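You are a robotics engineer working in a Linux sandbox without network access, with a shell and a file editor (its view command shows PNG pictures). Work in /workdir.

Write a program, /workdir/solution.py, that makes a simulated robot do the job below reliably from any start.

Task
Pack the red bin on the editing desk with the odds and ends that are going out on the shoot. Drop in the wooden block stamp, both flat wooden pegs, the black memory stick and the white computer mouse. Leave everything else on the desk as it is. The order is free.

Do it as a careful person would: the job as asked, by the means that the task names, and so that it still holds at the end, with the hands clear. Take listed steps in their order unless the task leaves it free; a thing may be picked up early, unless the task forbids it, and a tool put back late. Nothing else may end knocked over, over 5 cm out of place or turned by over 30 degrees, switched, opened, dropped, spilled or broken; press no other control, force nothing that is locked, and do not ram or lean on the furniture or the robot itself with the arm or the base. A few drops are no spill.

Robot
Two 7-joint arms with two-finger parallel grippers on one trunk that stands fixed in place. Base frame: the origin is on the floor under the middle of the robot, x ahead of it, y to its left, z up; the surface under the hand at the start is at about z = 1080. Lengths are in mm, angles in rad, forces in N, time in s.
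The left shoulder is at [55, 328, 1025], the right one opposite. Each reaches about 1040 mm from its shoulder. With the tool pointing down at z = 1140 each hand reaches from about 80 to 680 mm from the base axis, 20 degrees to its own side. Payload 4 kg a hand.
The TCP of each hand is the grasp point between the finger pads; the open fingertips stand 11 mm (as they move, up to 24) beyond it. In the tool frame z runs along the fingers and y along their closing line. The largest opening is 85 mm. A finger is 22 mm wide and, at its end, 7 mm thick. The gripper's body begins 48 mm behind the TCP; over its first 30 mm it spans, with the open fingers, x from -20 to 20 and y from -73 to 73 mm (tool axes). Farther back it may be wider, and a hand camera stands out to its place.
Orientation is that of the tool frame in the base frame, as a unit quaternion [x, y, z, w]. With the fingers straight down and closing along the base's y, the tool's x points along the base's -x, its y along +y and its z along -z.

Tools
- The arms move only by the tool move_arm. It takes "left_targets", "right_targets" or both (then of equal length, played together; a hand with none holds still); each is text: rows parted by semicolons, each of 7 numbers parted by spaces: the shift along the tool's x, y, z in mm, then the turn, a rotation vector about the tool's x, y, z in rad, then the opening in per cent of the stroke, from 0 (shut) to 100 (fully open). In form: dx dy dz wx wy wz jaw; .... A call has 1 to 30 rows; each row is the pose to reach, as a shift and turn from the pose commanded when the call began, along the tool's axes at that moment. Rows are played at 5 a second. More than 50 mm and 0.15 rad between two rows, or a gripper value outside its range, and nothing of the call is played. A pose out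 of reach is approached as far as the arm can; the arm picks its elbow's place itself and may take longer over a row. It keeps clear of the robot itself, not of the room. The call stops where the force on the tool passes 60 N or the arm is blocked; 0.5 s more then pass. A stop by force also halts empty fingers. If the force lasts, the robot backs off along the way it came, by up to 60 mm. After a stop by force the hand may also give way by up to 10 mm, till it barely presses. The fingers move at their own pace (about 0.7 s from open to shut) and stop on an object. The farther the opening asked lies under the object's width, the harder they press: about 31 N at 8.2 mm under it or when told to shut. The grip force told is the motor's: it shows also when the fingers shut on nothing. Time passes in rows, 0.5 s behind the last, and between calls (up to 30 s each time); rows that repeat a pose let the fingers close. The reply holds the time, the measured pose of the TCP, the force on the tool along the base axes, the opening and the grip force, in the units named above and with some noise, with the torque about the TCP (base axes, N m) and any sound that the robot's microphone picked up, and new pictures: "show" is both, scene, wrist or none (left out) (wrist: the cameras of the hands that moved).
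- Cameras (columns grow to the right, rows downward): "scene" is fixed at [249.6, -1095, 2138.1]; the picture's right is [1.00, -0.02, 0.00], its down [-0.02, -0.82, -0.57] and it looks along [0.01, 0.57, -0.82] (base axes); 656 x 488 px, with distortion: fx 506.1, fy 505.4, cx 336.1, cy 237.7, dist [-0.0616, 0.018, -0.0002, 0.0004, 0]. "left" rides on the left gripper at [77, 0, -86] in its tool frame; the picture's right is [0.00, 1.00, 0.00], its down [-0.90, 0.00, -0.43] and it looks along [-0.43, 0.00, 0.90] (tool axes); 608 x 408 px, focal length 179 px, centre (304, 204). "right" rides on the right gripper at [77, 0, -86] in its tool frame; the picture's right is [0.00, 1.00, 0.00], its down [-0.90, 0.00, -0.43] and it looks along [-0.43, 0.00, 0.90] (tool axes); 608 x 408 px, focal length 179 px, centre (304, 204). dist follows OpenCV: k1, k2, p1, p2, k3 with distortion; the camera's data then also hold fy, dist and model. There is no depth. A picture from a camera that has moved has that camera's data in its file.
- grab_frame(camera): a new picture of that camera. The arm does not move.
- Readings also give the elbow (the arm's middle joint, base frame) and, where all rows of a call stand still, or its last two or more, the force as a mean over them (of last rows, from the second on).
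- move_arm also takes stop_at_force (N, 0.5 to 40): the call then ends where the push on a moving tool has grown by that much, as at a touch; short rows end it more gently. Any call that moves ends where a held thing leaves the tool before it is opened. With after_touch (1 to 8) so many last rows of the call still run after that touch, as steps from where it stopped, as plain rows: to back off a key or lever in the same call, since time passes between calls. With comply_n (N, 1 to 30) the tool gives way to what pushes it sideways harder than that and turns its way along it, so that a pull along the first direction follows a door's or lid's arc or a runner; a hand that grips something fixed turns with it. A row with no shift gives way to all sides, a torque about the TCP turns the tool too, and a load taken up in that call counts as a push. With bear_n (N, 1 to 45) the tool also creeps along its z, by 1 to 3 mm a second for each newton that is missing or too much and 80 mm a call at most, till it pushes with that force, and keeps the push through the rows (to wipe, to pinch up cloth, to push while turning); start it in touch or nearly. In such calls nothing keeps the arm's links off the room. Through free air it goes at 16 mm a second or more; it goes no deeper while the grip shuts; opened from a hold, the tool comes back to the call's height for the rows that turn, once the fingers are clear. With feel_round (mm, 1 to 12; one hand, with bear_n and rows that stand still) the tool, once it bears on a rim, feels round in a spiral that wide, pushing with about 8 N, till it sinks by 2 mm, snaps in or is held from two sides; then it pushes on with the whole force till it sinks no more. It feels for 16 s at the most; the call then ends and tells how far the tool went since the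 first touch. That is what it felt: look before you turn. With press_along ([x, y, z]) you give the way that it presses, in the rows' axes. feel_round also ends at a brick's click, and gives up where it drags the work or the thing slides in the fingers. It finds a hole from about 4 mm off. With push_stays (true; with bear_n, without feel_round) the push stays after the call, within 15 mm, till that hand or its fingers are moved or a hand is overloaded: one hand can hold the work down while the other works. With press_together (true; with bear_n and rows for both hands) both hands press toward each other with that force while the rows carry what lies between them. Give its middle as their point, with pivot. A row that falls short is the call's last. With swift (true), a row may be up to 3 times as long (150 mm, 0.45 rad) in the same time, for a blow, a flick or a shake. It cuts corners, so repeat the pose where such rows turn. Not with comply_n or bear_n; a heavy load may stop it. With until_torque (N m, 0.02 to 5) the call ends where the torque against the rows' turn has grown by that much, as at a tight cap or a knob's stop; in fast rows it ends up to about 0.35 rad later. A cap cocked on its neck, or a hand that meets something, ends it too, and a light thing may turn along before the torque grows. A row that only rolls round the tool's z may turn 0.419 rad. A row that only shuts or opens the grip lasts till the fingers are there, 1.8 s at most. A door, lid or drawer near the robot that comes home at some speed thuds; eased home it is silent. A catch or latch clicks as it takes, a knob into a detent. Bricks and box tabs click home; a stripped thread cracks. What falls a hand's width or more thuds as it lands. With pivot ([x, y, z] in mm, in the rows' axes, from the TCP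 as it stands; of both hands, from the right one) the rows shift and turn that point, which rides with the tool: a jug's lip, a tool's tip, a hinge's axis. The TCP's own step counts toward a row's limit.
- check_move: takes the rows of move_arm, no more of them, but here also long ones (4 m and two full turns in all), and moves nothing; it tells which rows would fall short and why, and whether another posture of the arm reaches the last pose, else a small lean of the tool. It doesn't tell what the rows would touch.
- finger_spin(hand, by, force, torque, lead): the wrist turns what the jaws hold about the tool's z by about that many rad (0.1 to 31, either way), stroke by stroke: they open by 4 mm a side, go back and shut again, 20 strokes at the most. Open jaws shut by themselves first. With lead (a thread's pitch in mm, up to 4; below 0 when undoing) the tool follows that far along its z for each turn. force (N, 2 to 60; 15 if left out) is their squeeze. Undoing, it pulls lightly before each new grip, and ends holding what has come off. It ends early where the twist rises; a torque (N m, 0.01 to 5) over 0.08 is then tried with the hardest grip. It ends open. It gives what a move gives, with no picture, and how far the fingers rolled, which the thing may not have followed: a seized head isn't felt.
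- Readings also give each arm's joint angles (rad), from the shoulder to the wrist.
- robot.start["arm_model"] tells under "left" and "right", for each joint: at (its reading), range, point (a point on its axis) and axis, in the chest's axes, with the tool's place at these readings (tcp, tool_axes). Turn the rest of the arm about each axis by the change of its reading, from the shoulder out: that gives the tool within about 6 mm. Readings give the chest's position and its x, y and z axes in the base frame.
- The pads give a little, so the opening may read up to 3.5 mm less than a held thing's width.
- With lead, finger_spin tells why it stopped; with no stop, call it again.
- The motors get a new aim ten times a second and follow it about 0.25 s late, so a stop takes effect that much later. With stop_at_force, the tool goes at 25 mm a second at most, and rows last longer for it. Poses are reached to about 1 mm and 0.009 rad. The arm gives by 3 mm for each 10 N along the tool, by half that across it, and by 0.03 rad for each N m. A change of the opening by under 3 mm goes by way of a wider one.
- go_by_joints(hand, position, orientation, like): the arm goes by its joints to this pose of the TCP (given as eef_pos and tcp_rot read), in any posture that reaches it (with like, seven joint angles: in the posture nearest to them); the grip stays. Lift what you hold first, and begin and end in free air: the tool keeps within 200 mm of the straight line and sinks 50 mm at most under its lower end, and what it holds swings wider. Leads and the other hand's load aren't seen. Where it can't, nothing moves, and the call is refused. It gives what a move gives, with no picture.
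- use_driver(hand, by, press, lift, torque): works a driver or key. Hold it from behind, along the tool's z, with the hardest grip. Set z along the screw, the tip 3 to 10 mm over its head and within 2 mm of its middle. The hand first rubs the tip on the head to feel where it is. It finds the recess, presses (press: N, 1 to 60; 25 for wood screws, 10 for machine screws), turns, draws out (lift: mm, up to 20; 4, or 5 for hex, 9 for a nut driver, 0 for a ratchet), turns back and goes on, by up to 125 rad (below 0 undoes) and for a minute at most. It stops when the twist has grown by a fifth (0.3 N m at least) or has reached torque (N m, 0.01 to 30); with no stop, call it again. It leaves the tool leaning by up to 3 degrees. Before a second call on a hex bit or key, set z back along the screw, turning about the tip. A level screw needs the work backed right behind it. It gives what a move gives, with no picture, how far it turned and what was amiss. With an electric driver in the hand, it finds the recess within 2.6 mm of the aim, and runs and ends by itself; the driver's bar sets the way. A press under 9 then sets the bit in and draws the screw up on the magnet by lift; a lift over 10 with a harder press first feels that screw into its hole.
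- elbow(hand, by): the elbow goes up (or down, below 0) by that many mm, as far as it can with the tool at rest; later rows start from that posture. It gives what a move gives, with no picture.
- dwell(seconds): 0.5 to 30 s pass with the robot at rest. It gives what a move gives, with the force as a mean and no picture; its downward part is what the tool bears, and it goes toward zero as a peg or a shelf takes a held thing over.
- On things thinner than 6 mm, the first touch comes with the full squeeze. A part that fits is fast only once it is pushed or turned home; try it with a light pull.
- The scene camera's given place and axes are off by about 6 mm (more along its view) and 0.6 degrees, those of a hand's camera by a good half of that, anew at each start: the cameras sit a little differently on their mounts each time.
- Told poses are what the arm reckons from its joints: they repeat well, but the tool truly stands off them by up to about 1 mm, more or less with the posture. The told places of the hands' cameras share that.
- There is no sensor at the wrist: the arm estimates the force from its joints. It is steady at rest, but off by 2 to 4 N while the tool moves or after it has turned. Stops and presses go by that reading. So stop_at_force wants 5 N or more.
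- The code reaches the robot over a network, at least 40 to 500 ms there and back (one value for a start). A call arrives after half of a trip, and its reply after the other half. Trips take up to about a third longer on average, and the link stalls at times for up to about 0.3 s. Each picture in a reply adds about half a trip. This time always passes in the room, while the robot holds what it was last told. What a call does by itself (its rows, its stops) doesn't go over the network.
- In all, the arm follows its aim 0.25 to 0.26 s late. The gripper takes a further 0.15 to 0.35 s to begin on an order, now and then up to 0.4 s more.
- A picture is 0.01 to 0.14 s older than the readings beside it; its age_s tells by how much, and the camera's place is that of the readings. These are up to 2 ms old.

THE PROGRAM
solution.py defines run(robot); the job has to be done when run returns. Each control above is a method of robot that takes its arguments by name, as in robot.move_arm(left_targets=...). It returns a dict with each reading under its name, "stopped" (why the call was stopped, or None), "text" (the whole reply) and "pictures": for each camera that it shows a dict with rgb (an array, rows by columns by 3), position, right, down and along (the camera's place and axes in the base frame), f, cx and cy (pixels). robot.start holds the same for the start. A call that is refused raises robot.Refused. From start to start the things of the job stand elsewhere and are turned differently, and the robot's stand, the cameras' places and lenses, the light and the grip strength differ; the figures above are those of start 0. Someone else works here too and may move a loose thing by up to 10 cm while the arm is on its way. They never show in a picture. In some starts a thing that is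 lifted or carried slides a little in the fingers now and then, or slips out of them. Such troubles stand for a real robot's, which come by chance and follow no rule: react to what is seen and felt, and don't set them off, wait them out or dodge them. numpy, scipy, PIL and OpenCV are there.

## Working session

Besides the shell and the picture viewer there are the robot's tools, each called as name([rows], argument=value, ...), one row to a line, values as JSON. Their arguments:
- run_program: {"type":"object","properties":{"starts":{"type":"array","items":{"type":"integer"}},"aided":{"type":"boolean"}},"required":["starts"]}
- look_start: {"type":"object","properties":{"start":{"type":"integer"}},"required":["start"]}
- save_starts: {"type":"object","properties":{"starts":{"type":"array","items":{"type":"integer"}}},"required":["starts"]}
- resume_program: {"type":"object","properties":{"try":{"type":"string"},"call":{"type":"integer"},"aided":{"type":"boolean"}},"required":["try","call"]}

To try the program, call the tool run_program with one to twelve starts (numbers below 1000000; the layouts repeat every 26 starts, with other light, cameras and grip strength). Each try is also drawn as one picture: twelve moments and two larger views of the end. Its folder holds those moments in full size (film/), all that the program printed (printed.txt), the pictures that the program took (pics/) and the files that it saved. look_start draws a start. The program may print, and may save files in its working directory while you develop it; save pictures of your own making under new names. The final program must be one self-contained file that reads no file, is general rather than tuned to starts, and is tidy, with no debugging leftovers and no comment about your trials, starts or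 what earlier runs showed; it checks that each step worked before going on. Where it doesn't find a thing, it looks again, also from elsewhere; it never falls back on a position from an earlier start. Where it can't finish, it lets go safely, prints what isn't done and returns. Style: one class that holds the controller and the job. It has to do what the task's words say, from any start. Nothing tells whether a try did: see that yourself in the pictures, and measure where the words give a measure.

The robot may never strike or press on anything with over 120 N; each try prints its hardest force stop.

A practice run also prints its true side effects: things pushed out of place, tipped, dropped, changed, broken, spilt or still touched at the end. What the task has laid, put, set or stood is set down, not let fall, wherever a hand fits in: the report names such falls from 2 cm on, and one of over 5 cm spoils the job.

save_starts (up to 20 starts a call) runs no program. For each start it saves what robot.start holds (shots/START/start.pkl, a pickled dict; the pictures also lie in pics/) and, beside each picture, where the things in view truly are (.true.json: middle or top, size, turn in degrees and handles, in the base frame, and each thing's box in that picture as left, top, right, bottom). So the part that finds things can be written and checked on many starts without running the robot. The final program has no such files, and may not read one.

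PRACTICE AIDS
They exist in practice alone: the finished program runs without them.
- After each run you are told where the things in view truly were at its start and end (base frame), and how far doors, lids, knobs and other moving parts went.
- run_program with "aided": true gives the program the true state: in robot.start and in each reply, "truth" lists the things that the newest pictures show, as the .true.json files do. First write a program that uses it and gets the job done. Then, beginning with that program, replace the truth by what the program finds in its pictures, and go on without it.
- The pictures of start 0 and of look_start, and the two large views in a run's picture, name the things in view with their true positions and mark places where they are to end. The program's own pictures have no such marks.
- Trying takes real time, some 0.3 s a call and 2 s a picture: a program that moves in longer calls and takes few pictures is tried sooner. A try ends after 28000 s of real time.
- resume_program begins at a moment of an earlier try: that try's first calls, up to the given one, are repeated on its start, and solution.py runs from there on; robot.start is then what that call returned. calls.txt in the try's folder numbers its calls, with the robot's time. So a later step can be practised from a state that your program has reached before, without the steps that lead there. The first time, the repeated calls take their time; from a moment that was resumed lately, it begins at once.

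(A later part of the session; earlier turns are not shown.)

View /tmp/m_029_start3034.png

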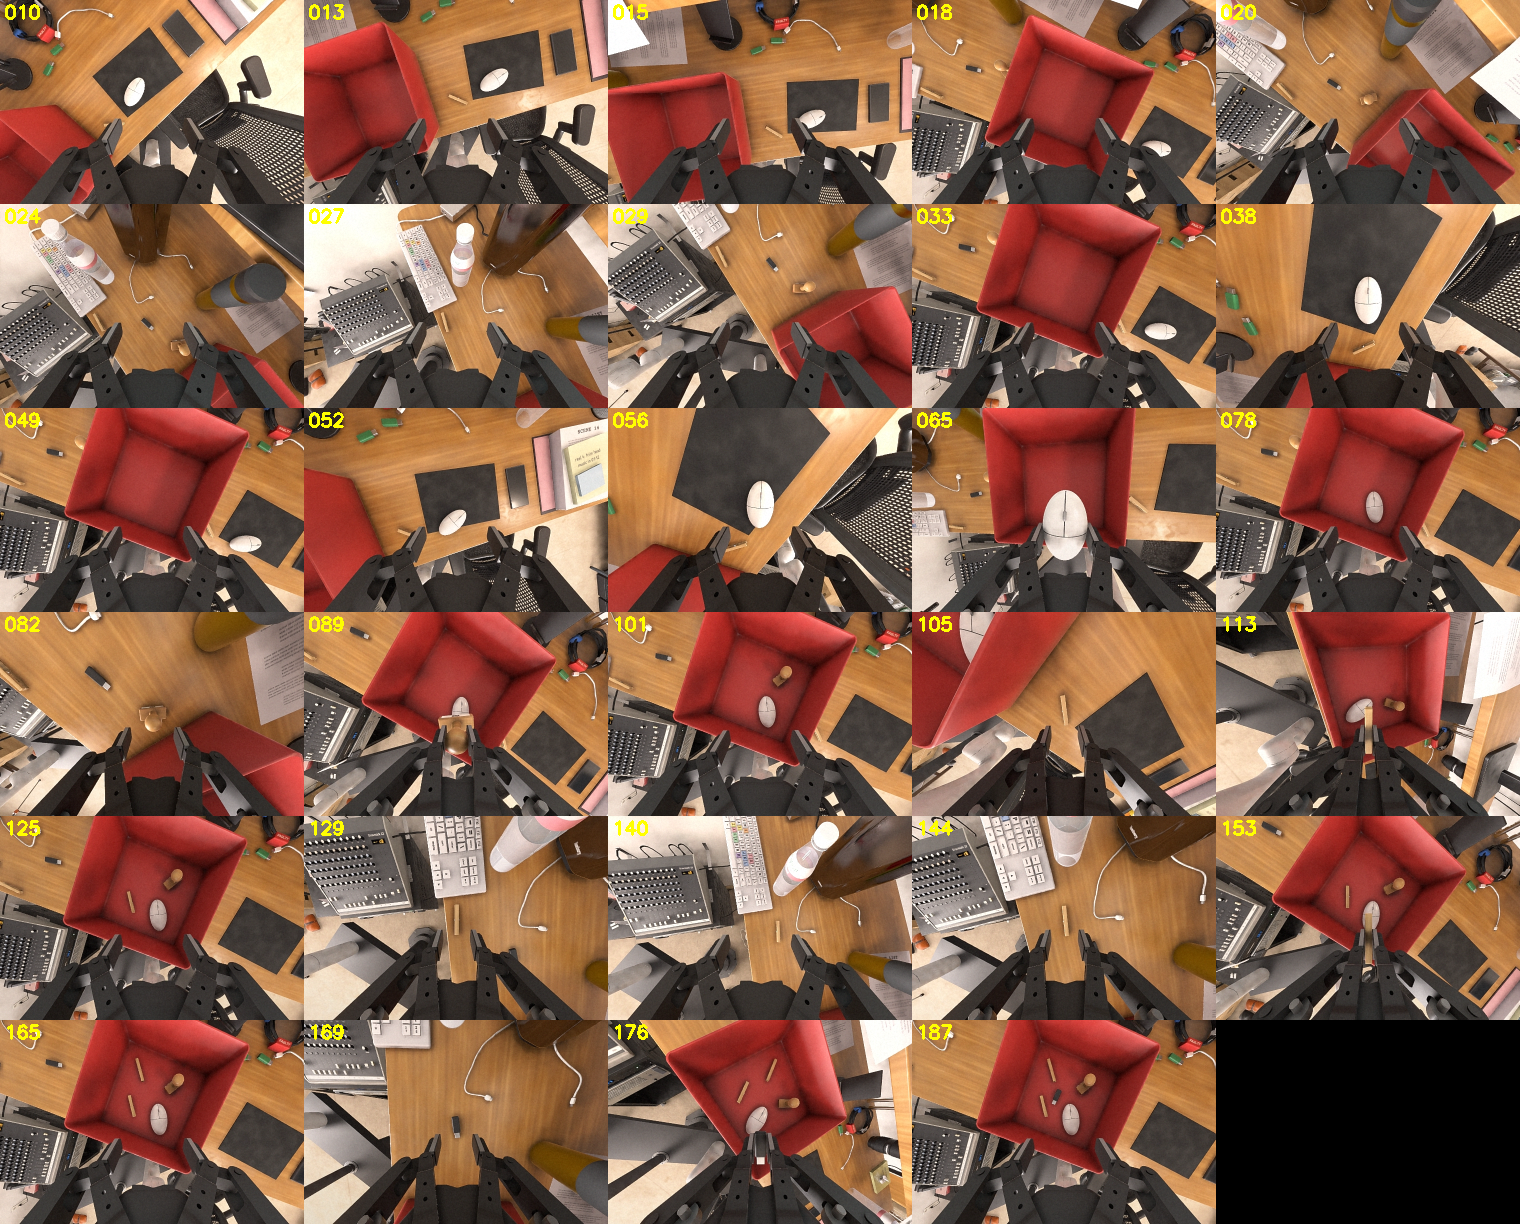

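View /tmp/m_028_start3028.png

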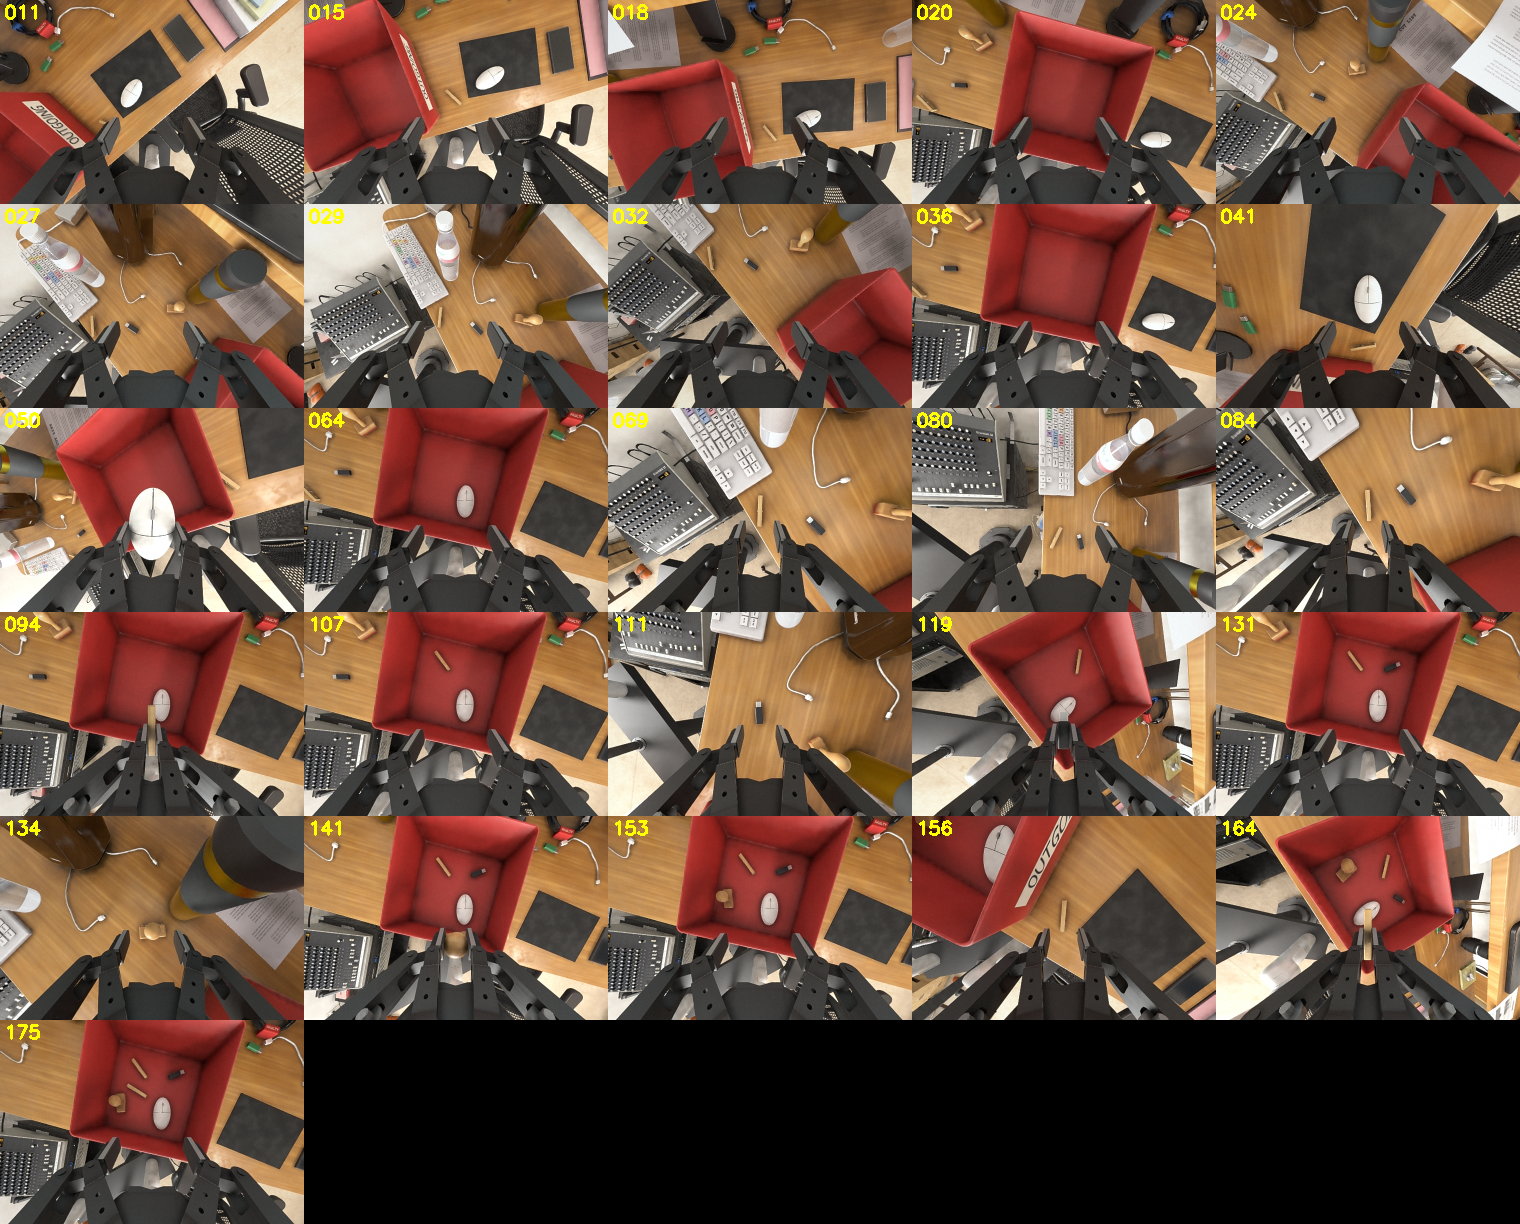

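View /tmp/m_028_start3029.png

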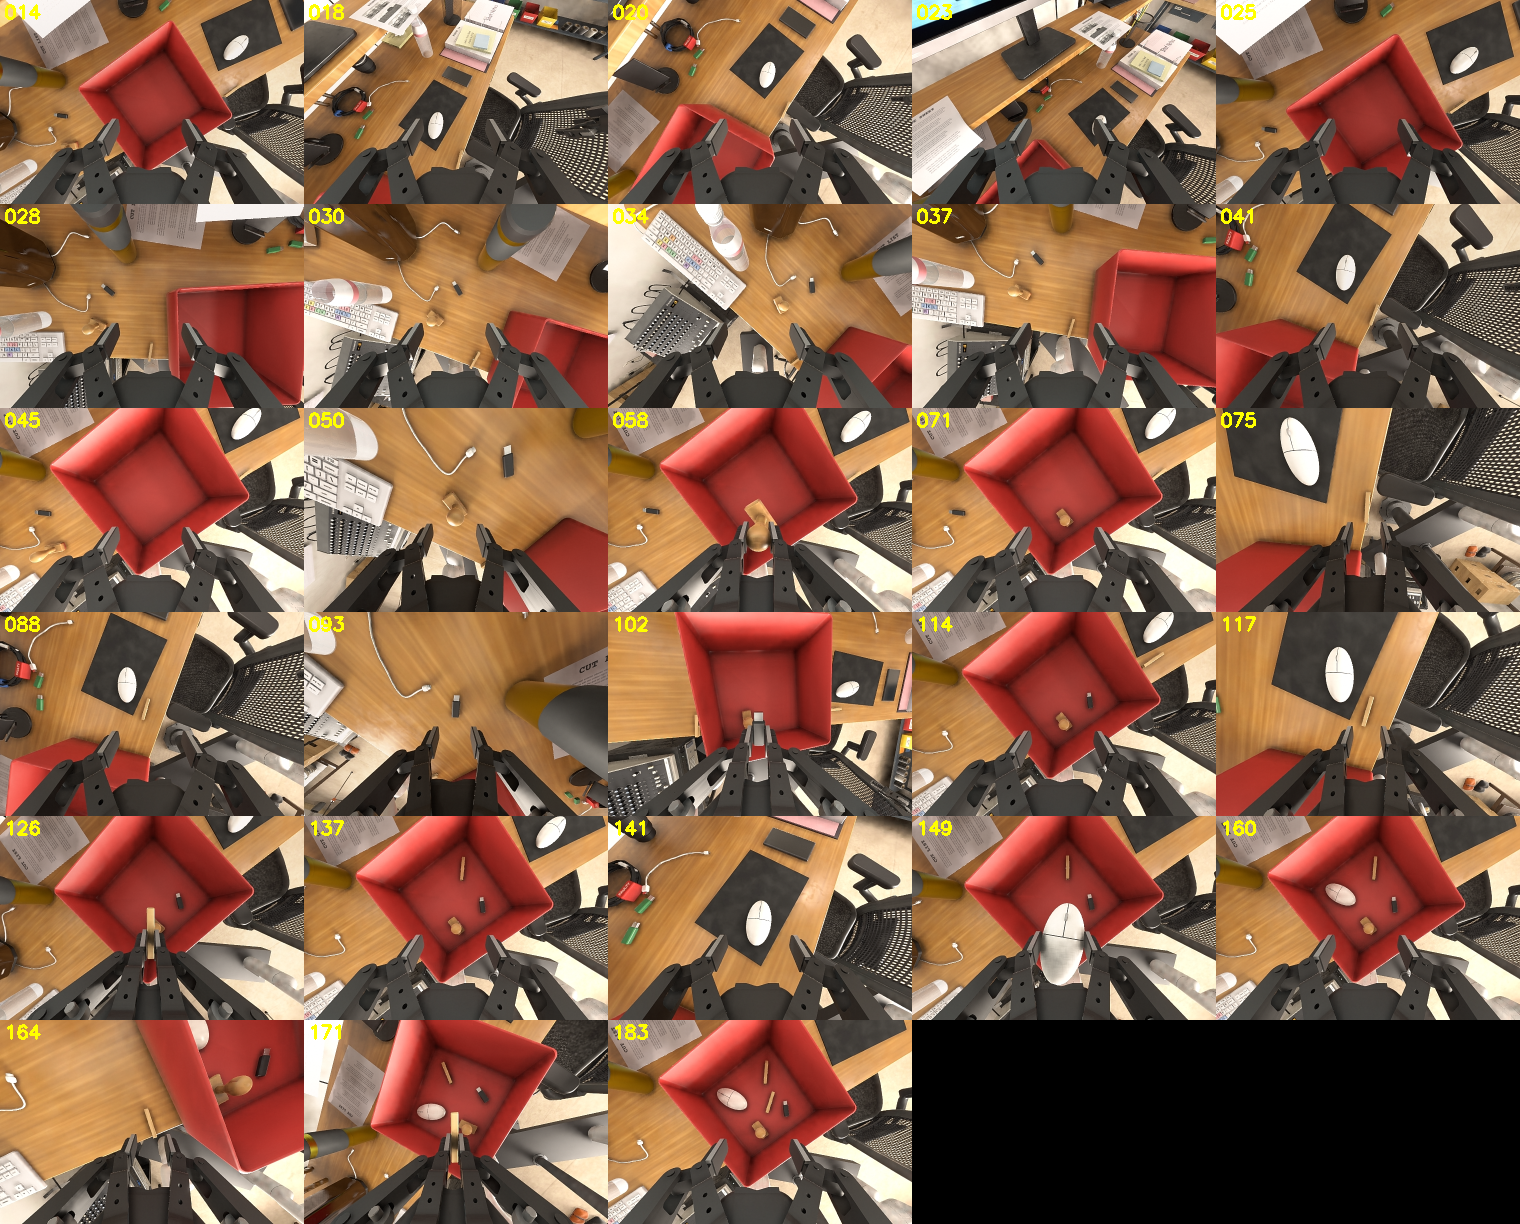

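View /tmp/m_029_start3033.png

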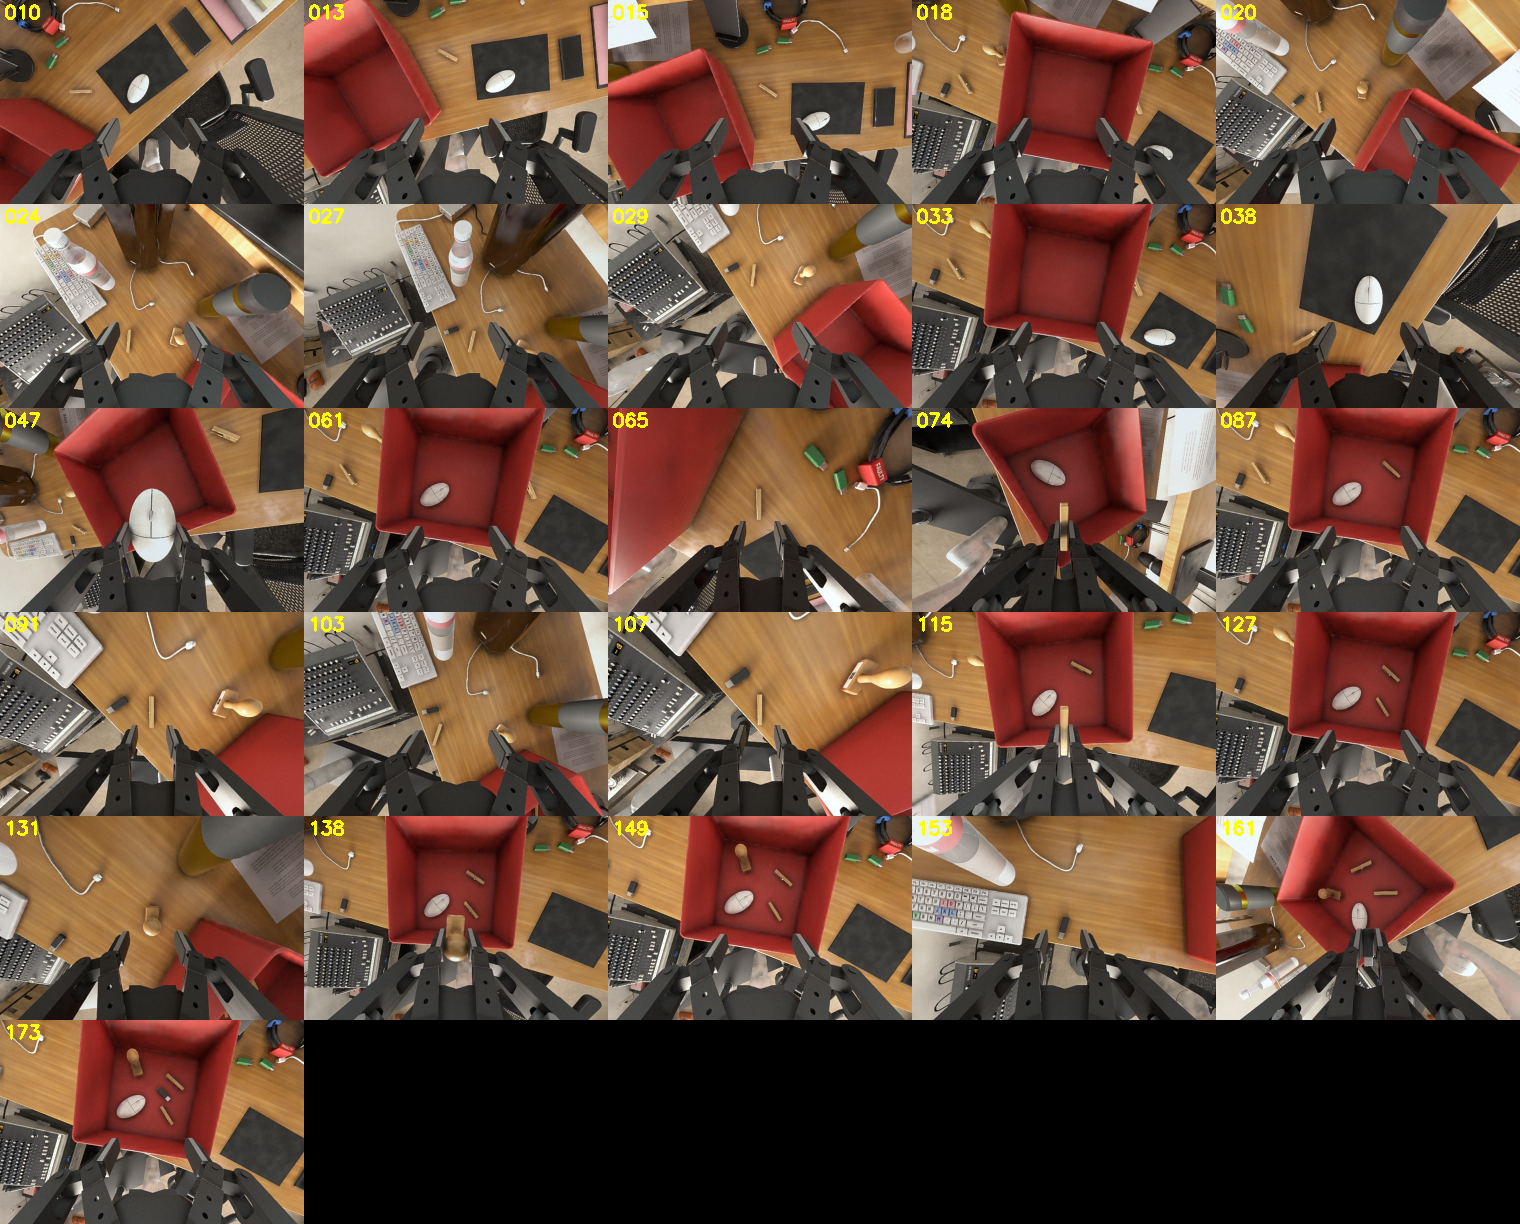

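View /tmp/m_029_start3036.png

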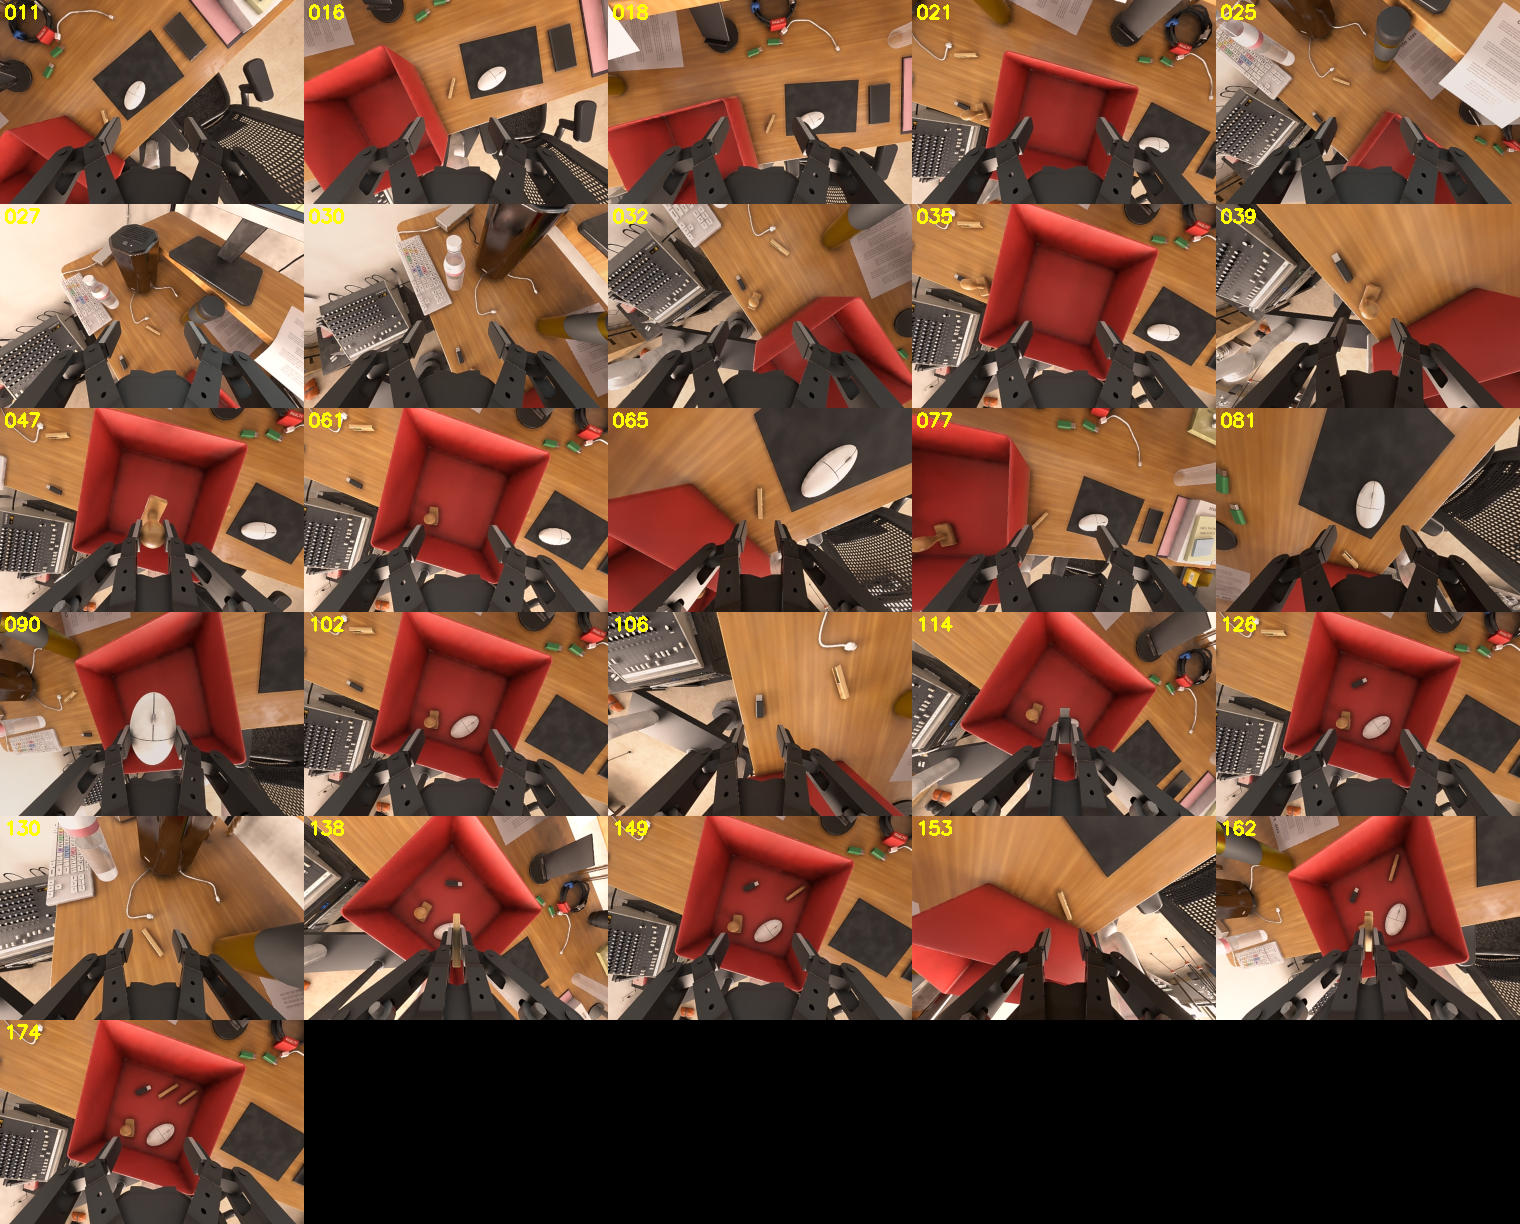

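View /tmp/m_028_start3032.png

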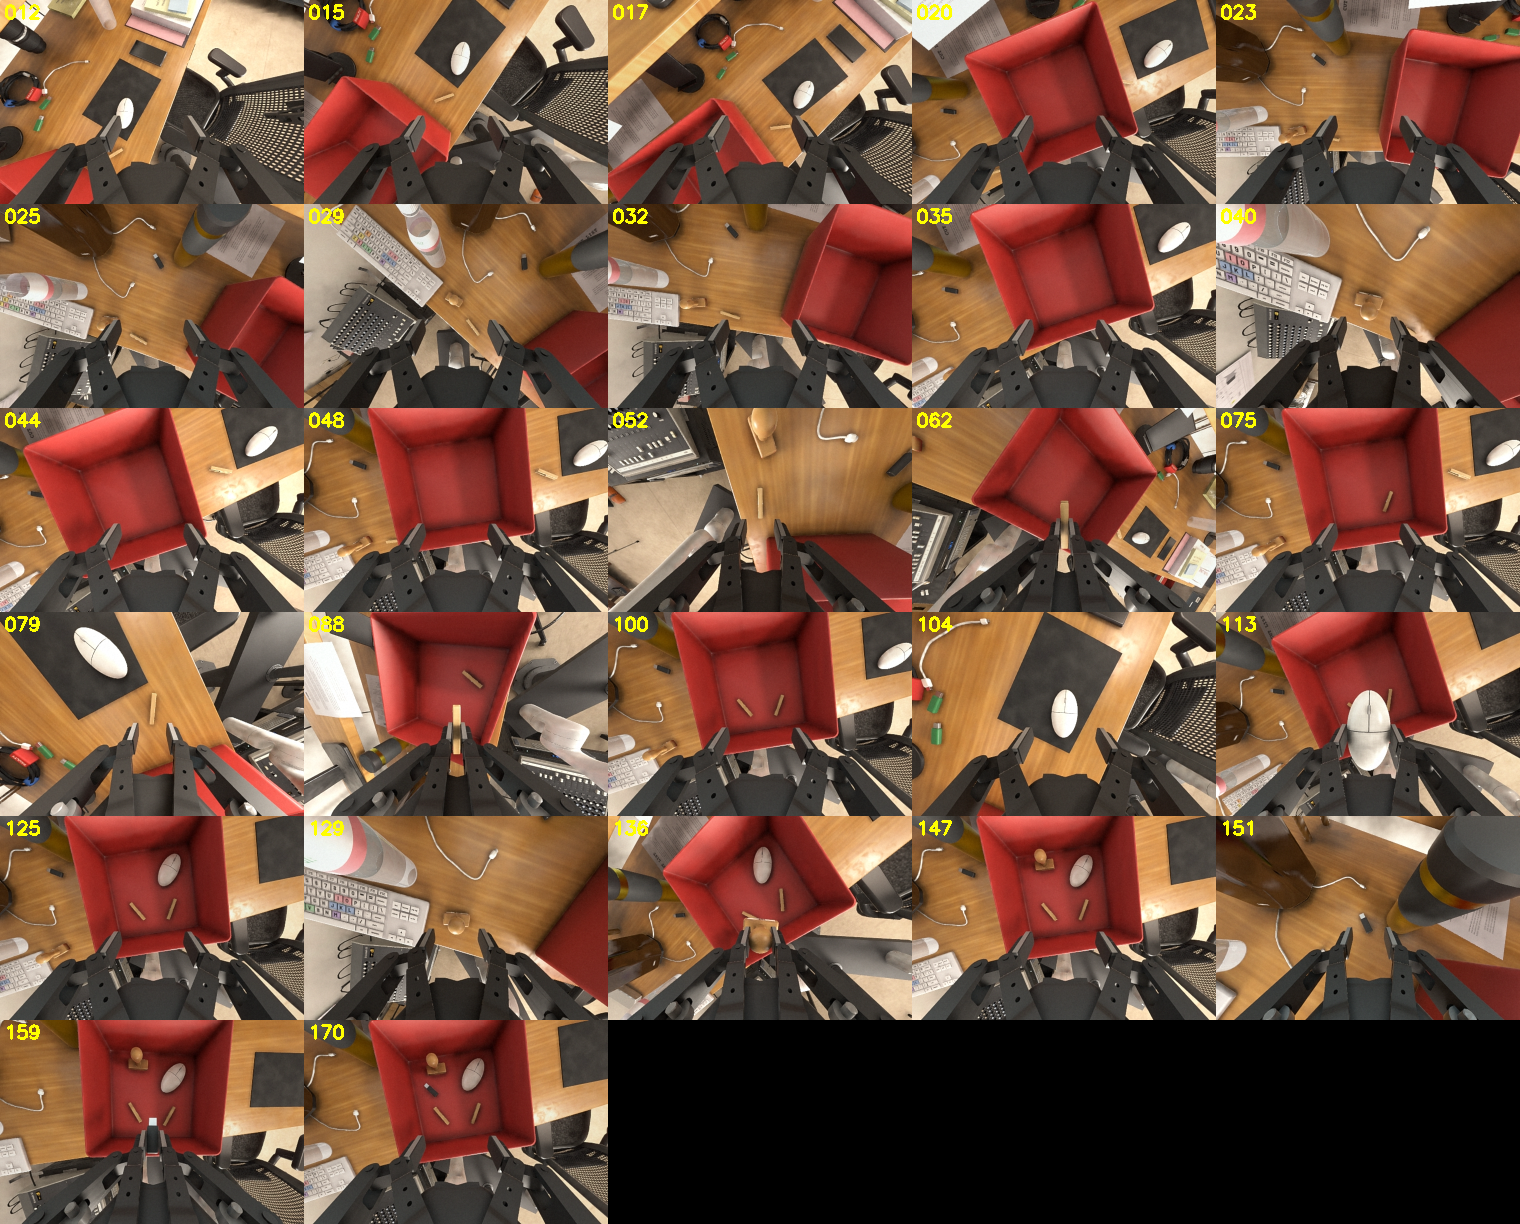

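```bash
cd /workdir && cat > /tmp/ortho.py <<'E'
import json,glob,cv2,numpy as np
def load(d,n):
    f=glob.glob(f'{d}/pics/{n:03d}_*.png')[0]
    return cv2.imread(f),json.load(open(f[:-4]+'.json'))
def back(c,u,v,z):
    r=np.array(c['along'])+(u-c['cx'])/c['f']*np.array(c['right'])+(v-c['cy'])/c['f']*np.array(c['down'])
    p=np.array(c['position']); return p+r*(z-p[2])/r[2]
def ortho(im,c,m,z,h=95,s=2):
    g=np.arange(-h*s,h*s)/s
    X,Y=np.meshgrid(m[0]+g,m[1]-g)
    P=np.stack([X,Y,np.full_like(X,z)],-1)-c['position']
    w=P@c['along']
    o=cv2.remap(im,(c['cx']+c['f']*(P@c['right'])/w).astype('f4'),(c['cy']+c['f']*(P@c['down'])/w).astype('f4'),cv2.INTER_CUBIC)
    for k in range(-75,76,25):
        for l in range(-75,76,25): cv2.circle(o,((h+k)*s,(h+l)*s),1,(255,0,0),-1)
    cv2.drawMarker(o,(h*s,h*s),(0,255,0),0,10)
    return o
cases=[('028_start3028',69,84,(304,205)),('028_start3029',75,88,(302,200)),('029_start3033',91,107,(304,200)),('029_start3034',129,144,(306,210)),('029_start3036',65,77,(304,190)),('029_start3034',38,56,(304,190))]
t=[]
for d,a,b,px in cases:
    ia,ca=load('runs/'+d,a); ib,cb=load('runs/'+d,b)
    m=back(ca,*px,1088)
    pair=[ortho(ia,ca,m,1088),ortho(ib,cb,m,1088)]
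    for o,n in zip(pair,(a,b)): cv2.putText(o,f'{d[-4:]} {n}',(4,18),0,0.6,(0,255,255),2)
    t.append(np.hstack(pair))
cv2.imwrite('/tmp/ortho.png',np.vstack([np.hstack(t[i:i+2]) for i in (0,2,4)]))
E
python3 /tmp/ortho.py
for x in "028_start3028 53 66" "028_start3029 58 70" "029_start3033 70 82" "029_start3034 102 114" "029_start3036 50 62"; do set -- $x; echo "$1: $(sed -n "$2,$3p" runs/$1/calls.txt | awk '{printf "%s:%s%s ",$1,$2,($4=="grab_frame")?"G":""}')"; done
```

```text
028_start3028: 53:148.8 54:150.5 55:152.1 56:154.6 57:160.5 58:162.1 59:162.3G 60:168.7 61:174.7 62:174.9G 63:179.8 64:182.9 65:183.9 66:185.6 
028_start3029: 58:147.4 59:150.4 60:151.3 61:152.9 62:154.5 63:156.8 64:163.5 65:165.7 66:167.4 67:167.5G 68:173.8 69:177.4 70:184.3 
029_start3033: 70:180.5G 71:185.1 72:188.1 73:189.1 74:190.7 75:192.4 76:194.8 77:200.9 78:203.2 79:205.0 80:205.1G 81:209.6 82:216.8 
029_start3034: 102:274.4G 103:278.7 104:281.8 105:282.9 106:284.5 107:286.2 108:288.7 109:294.4 110:296.2 111:298.1 112:298.3G 113:302.6 114:310.9 
029_start3036: 50:123.0 51:126.0 52:126.9 53:128.3 54:129.9 55:132.2 56:135.4 57:137.2 58:137.2G 59:141.5 60:146.8 61:146.9G 62:151.4 
```

View /tmp/ortho.png

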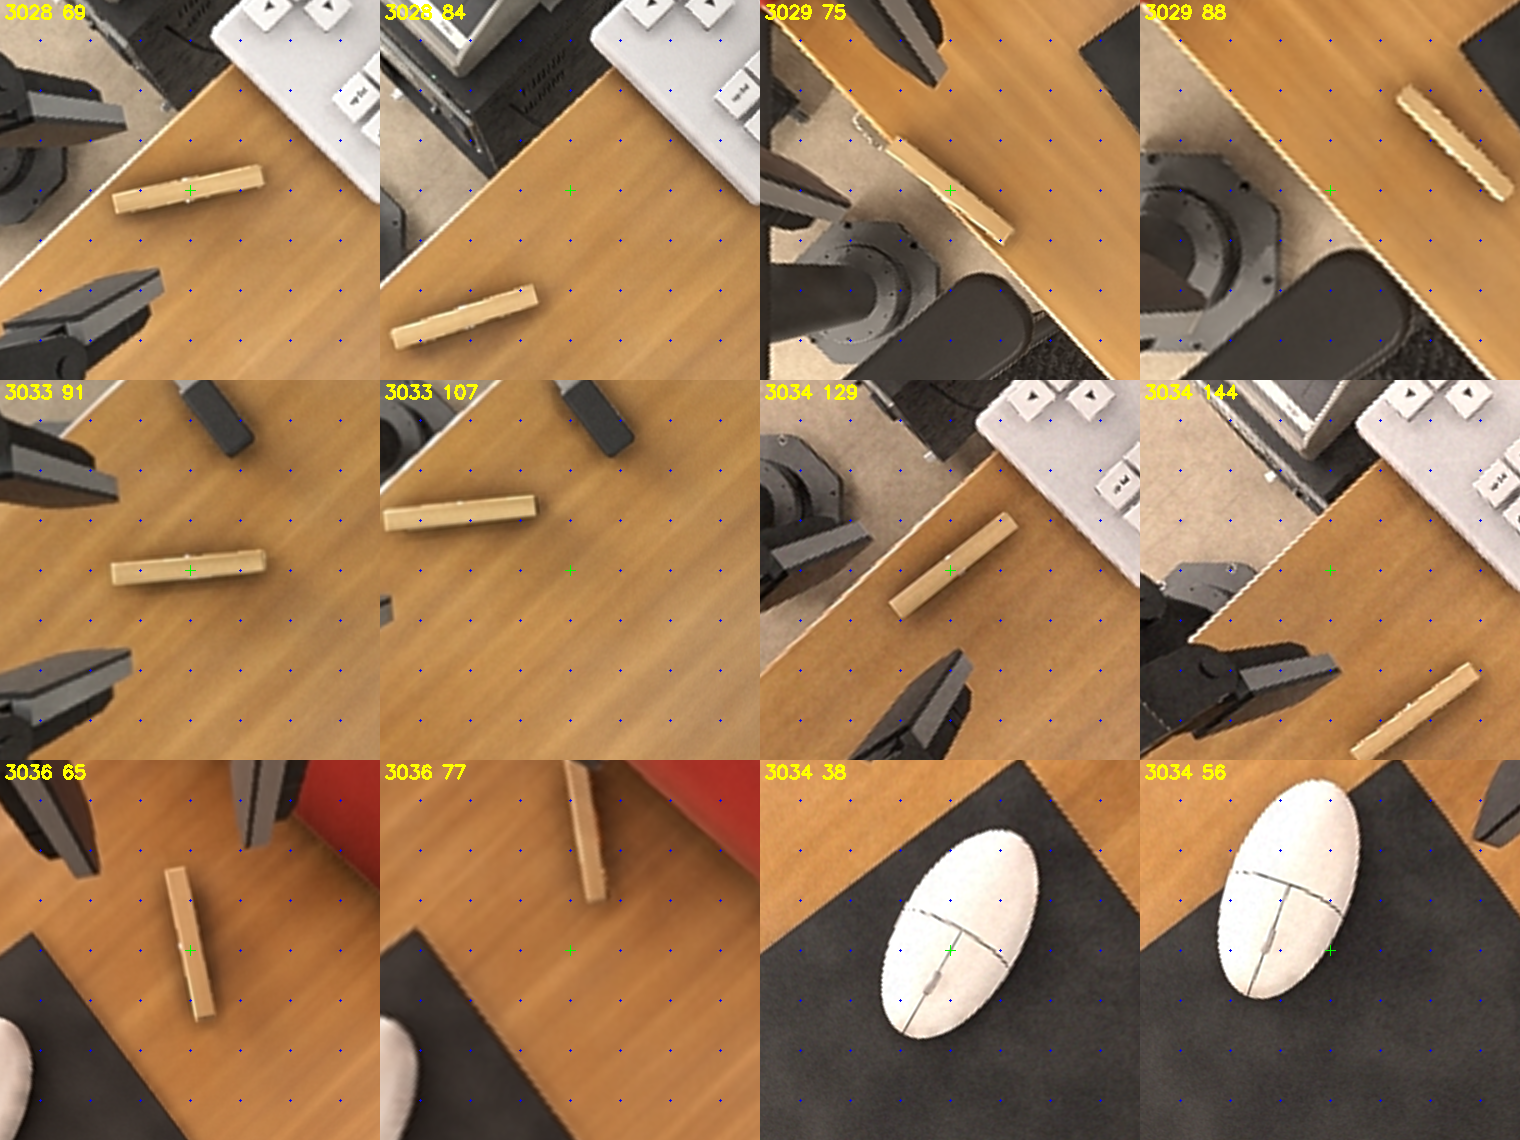

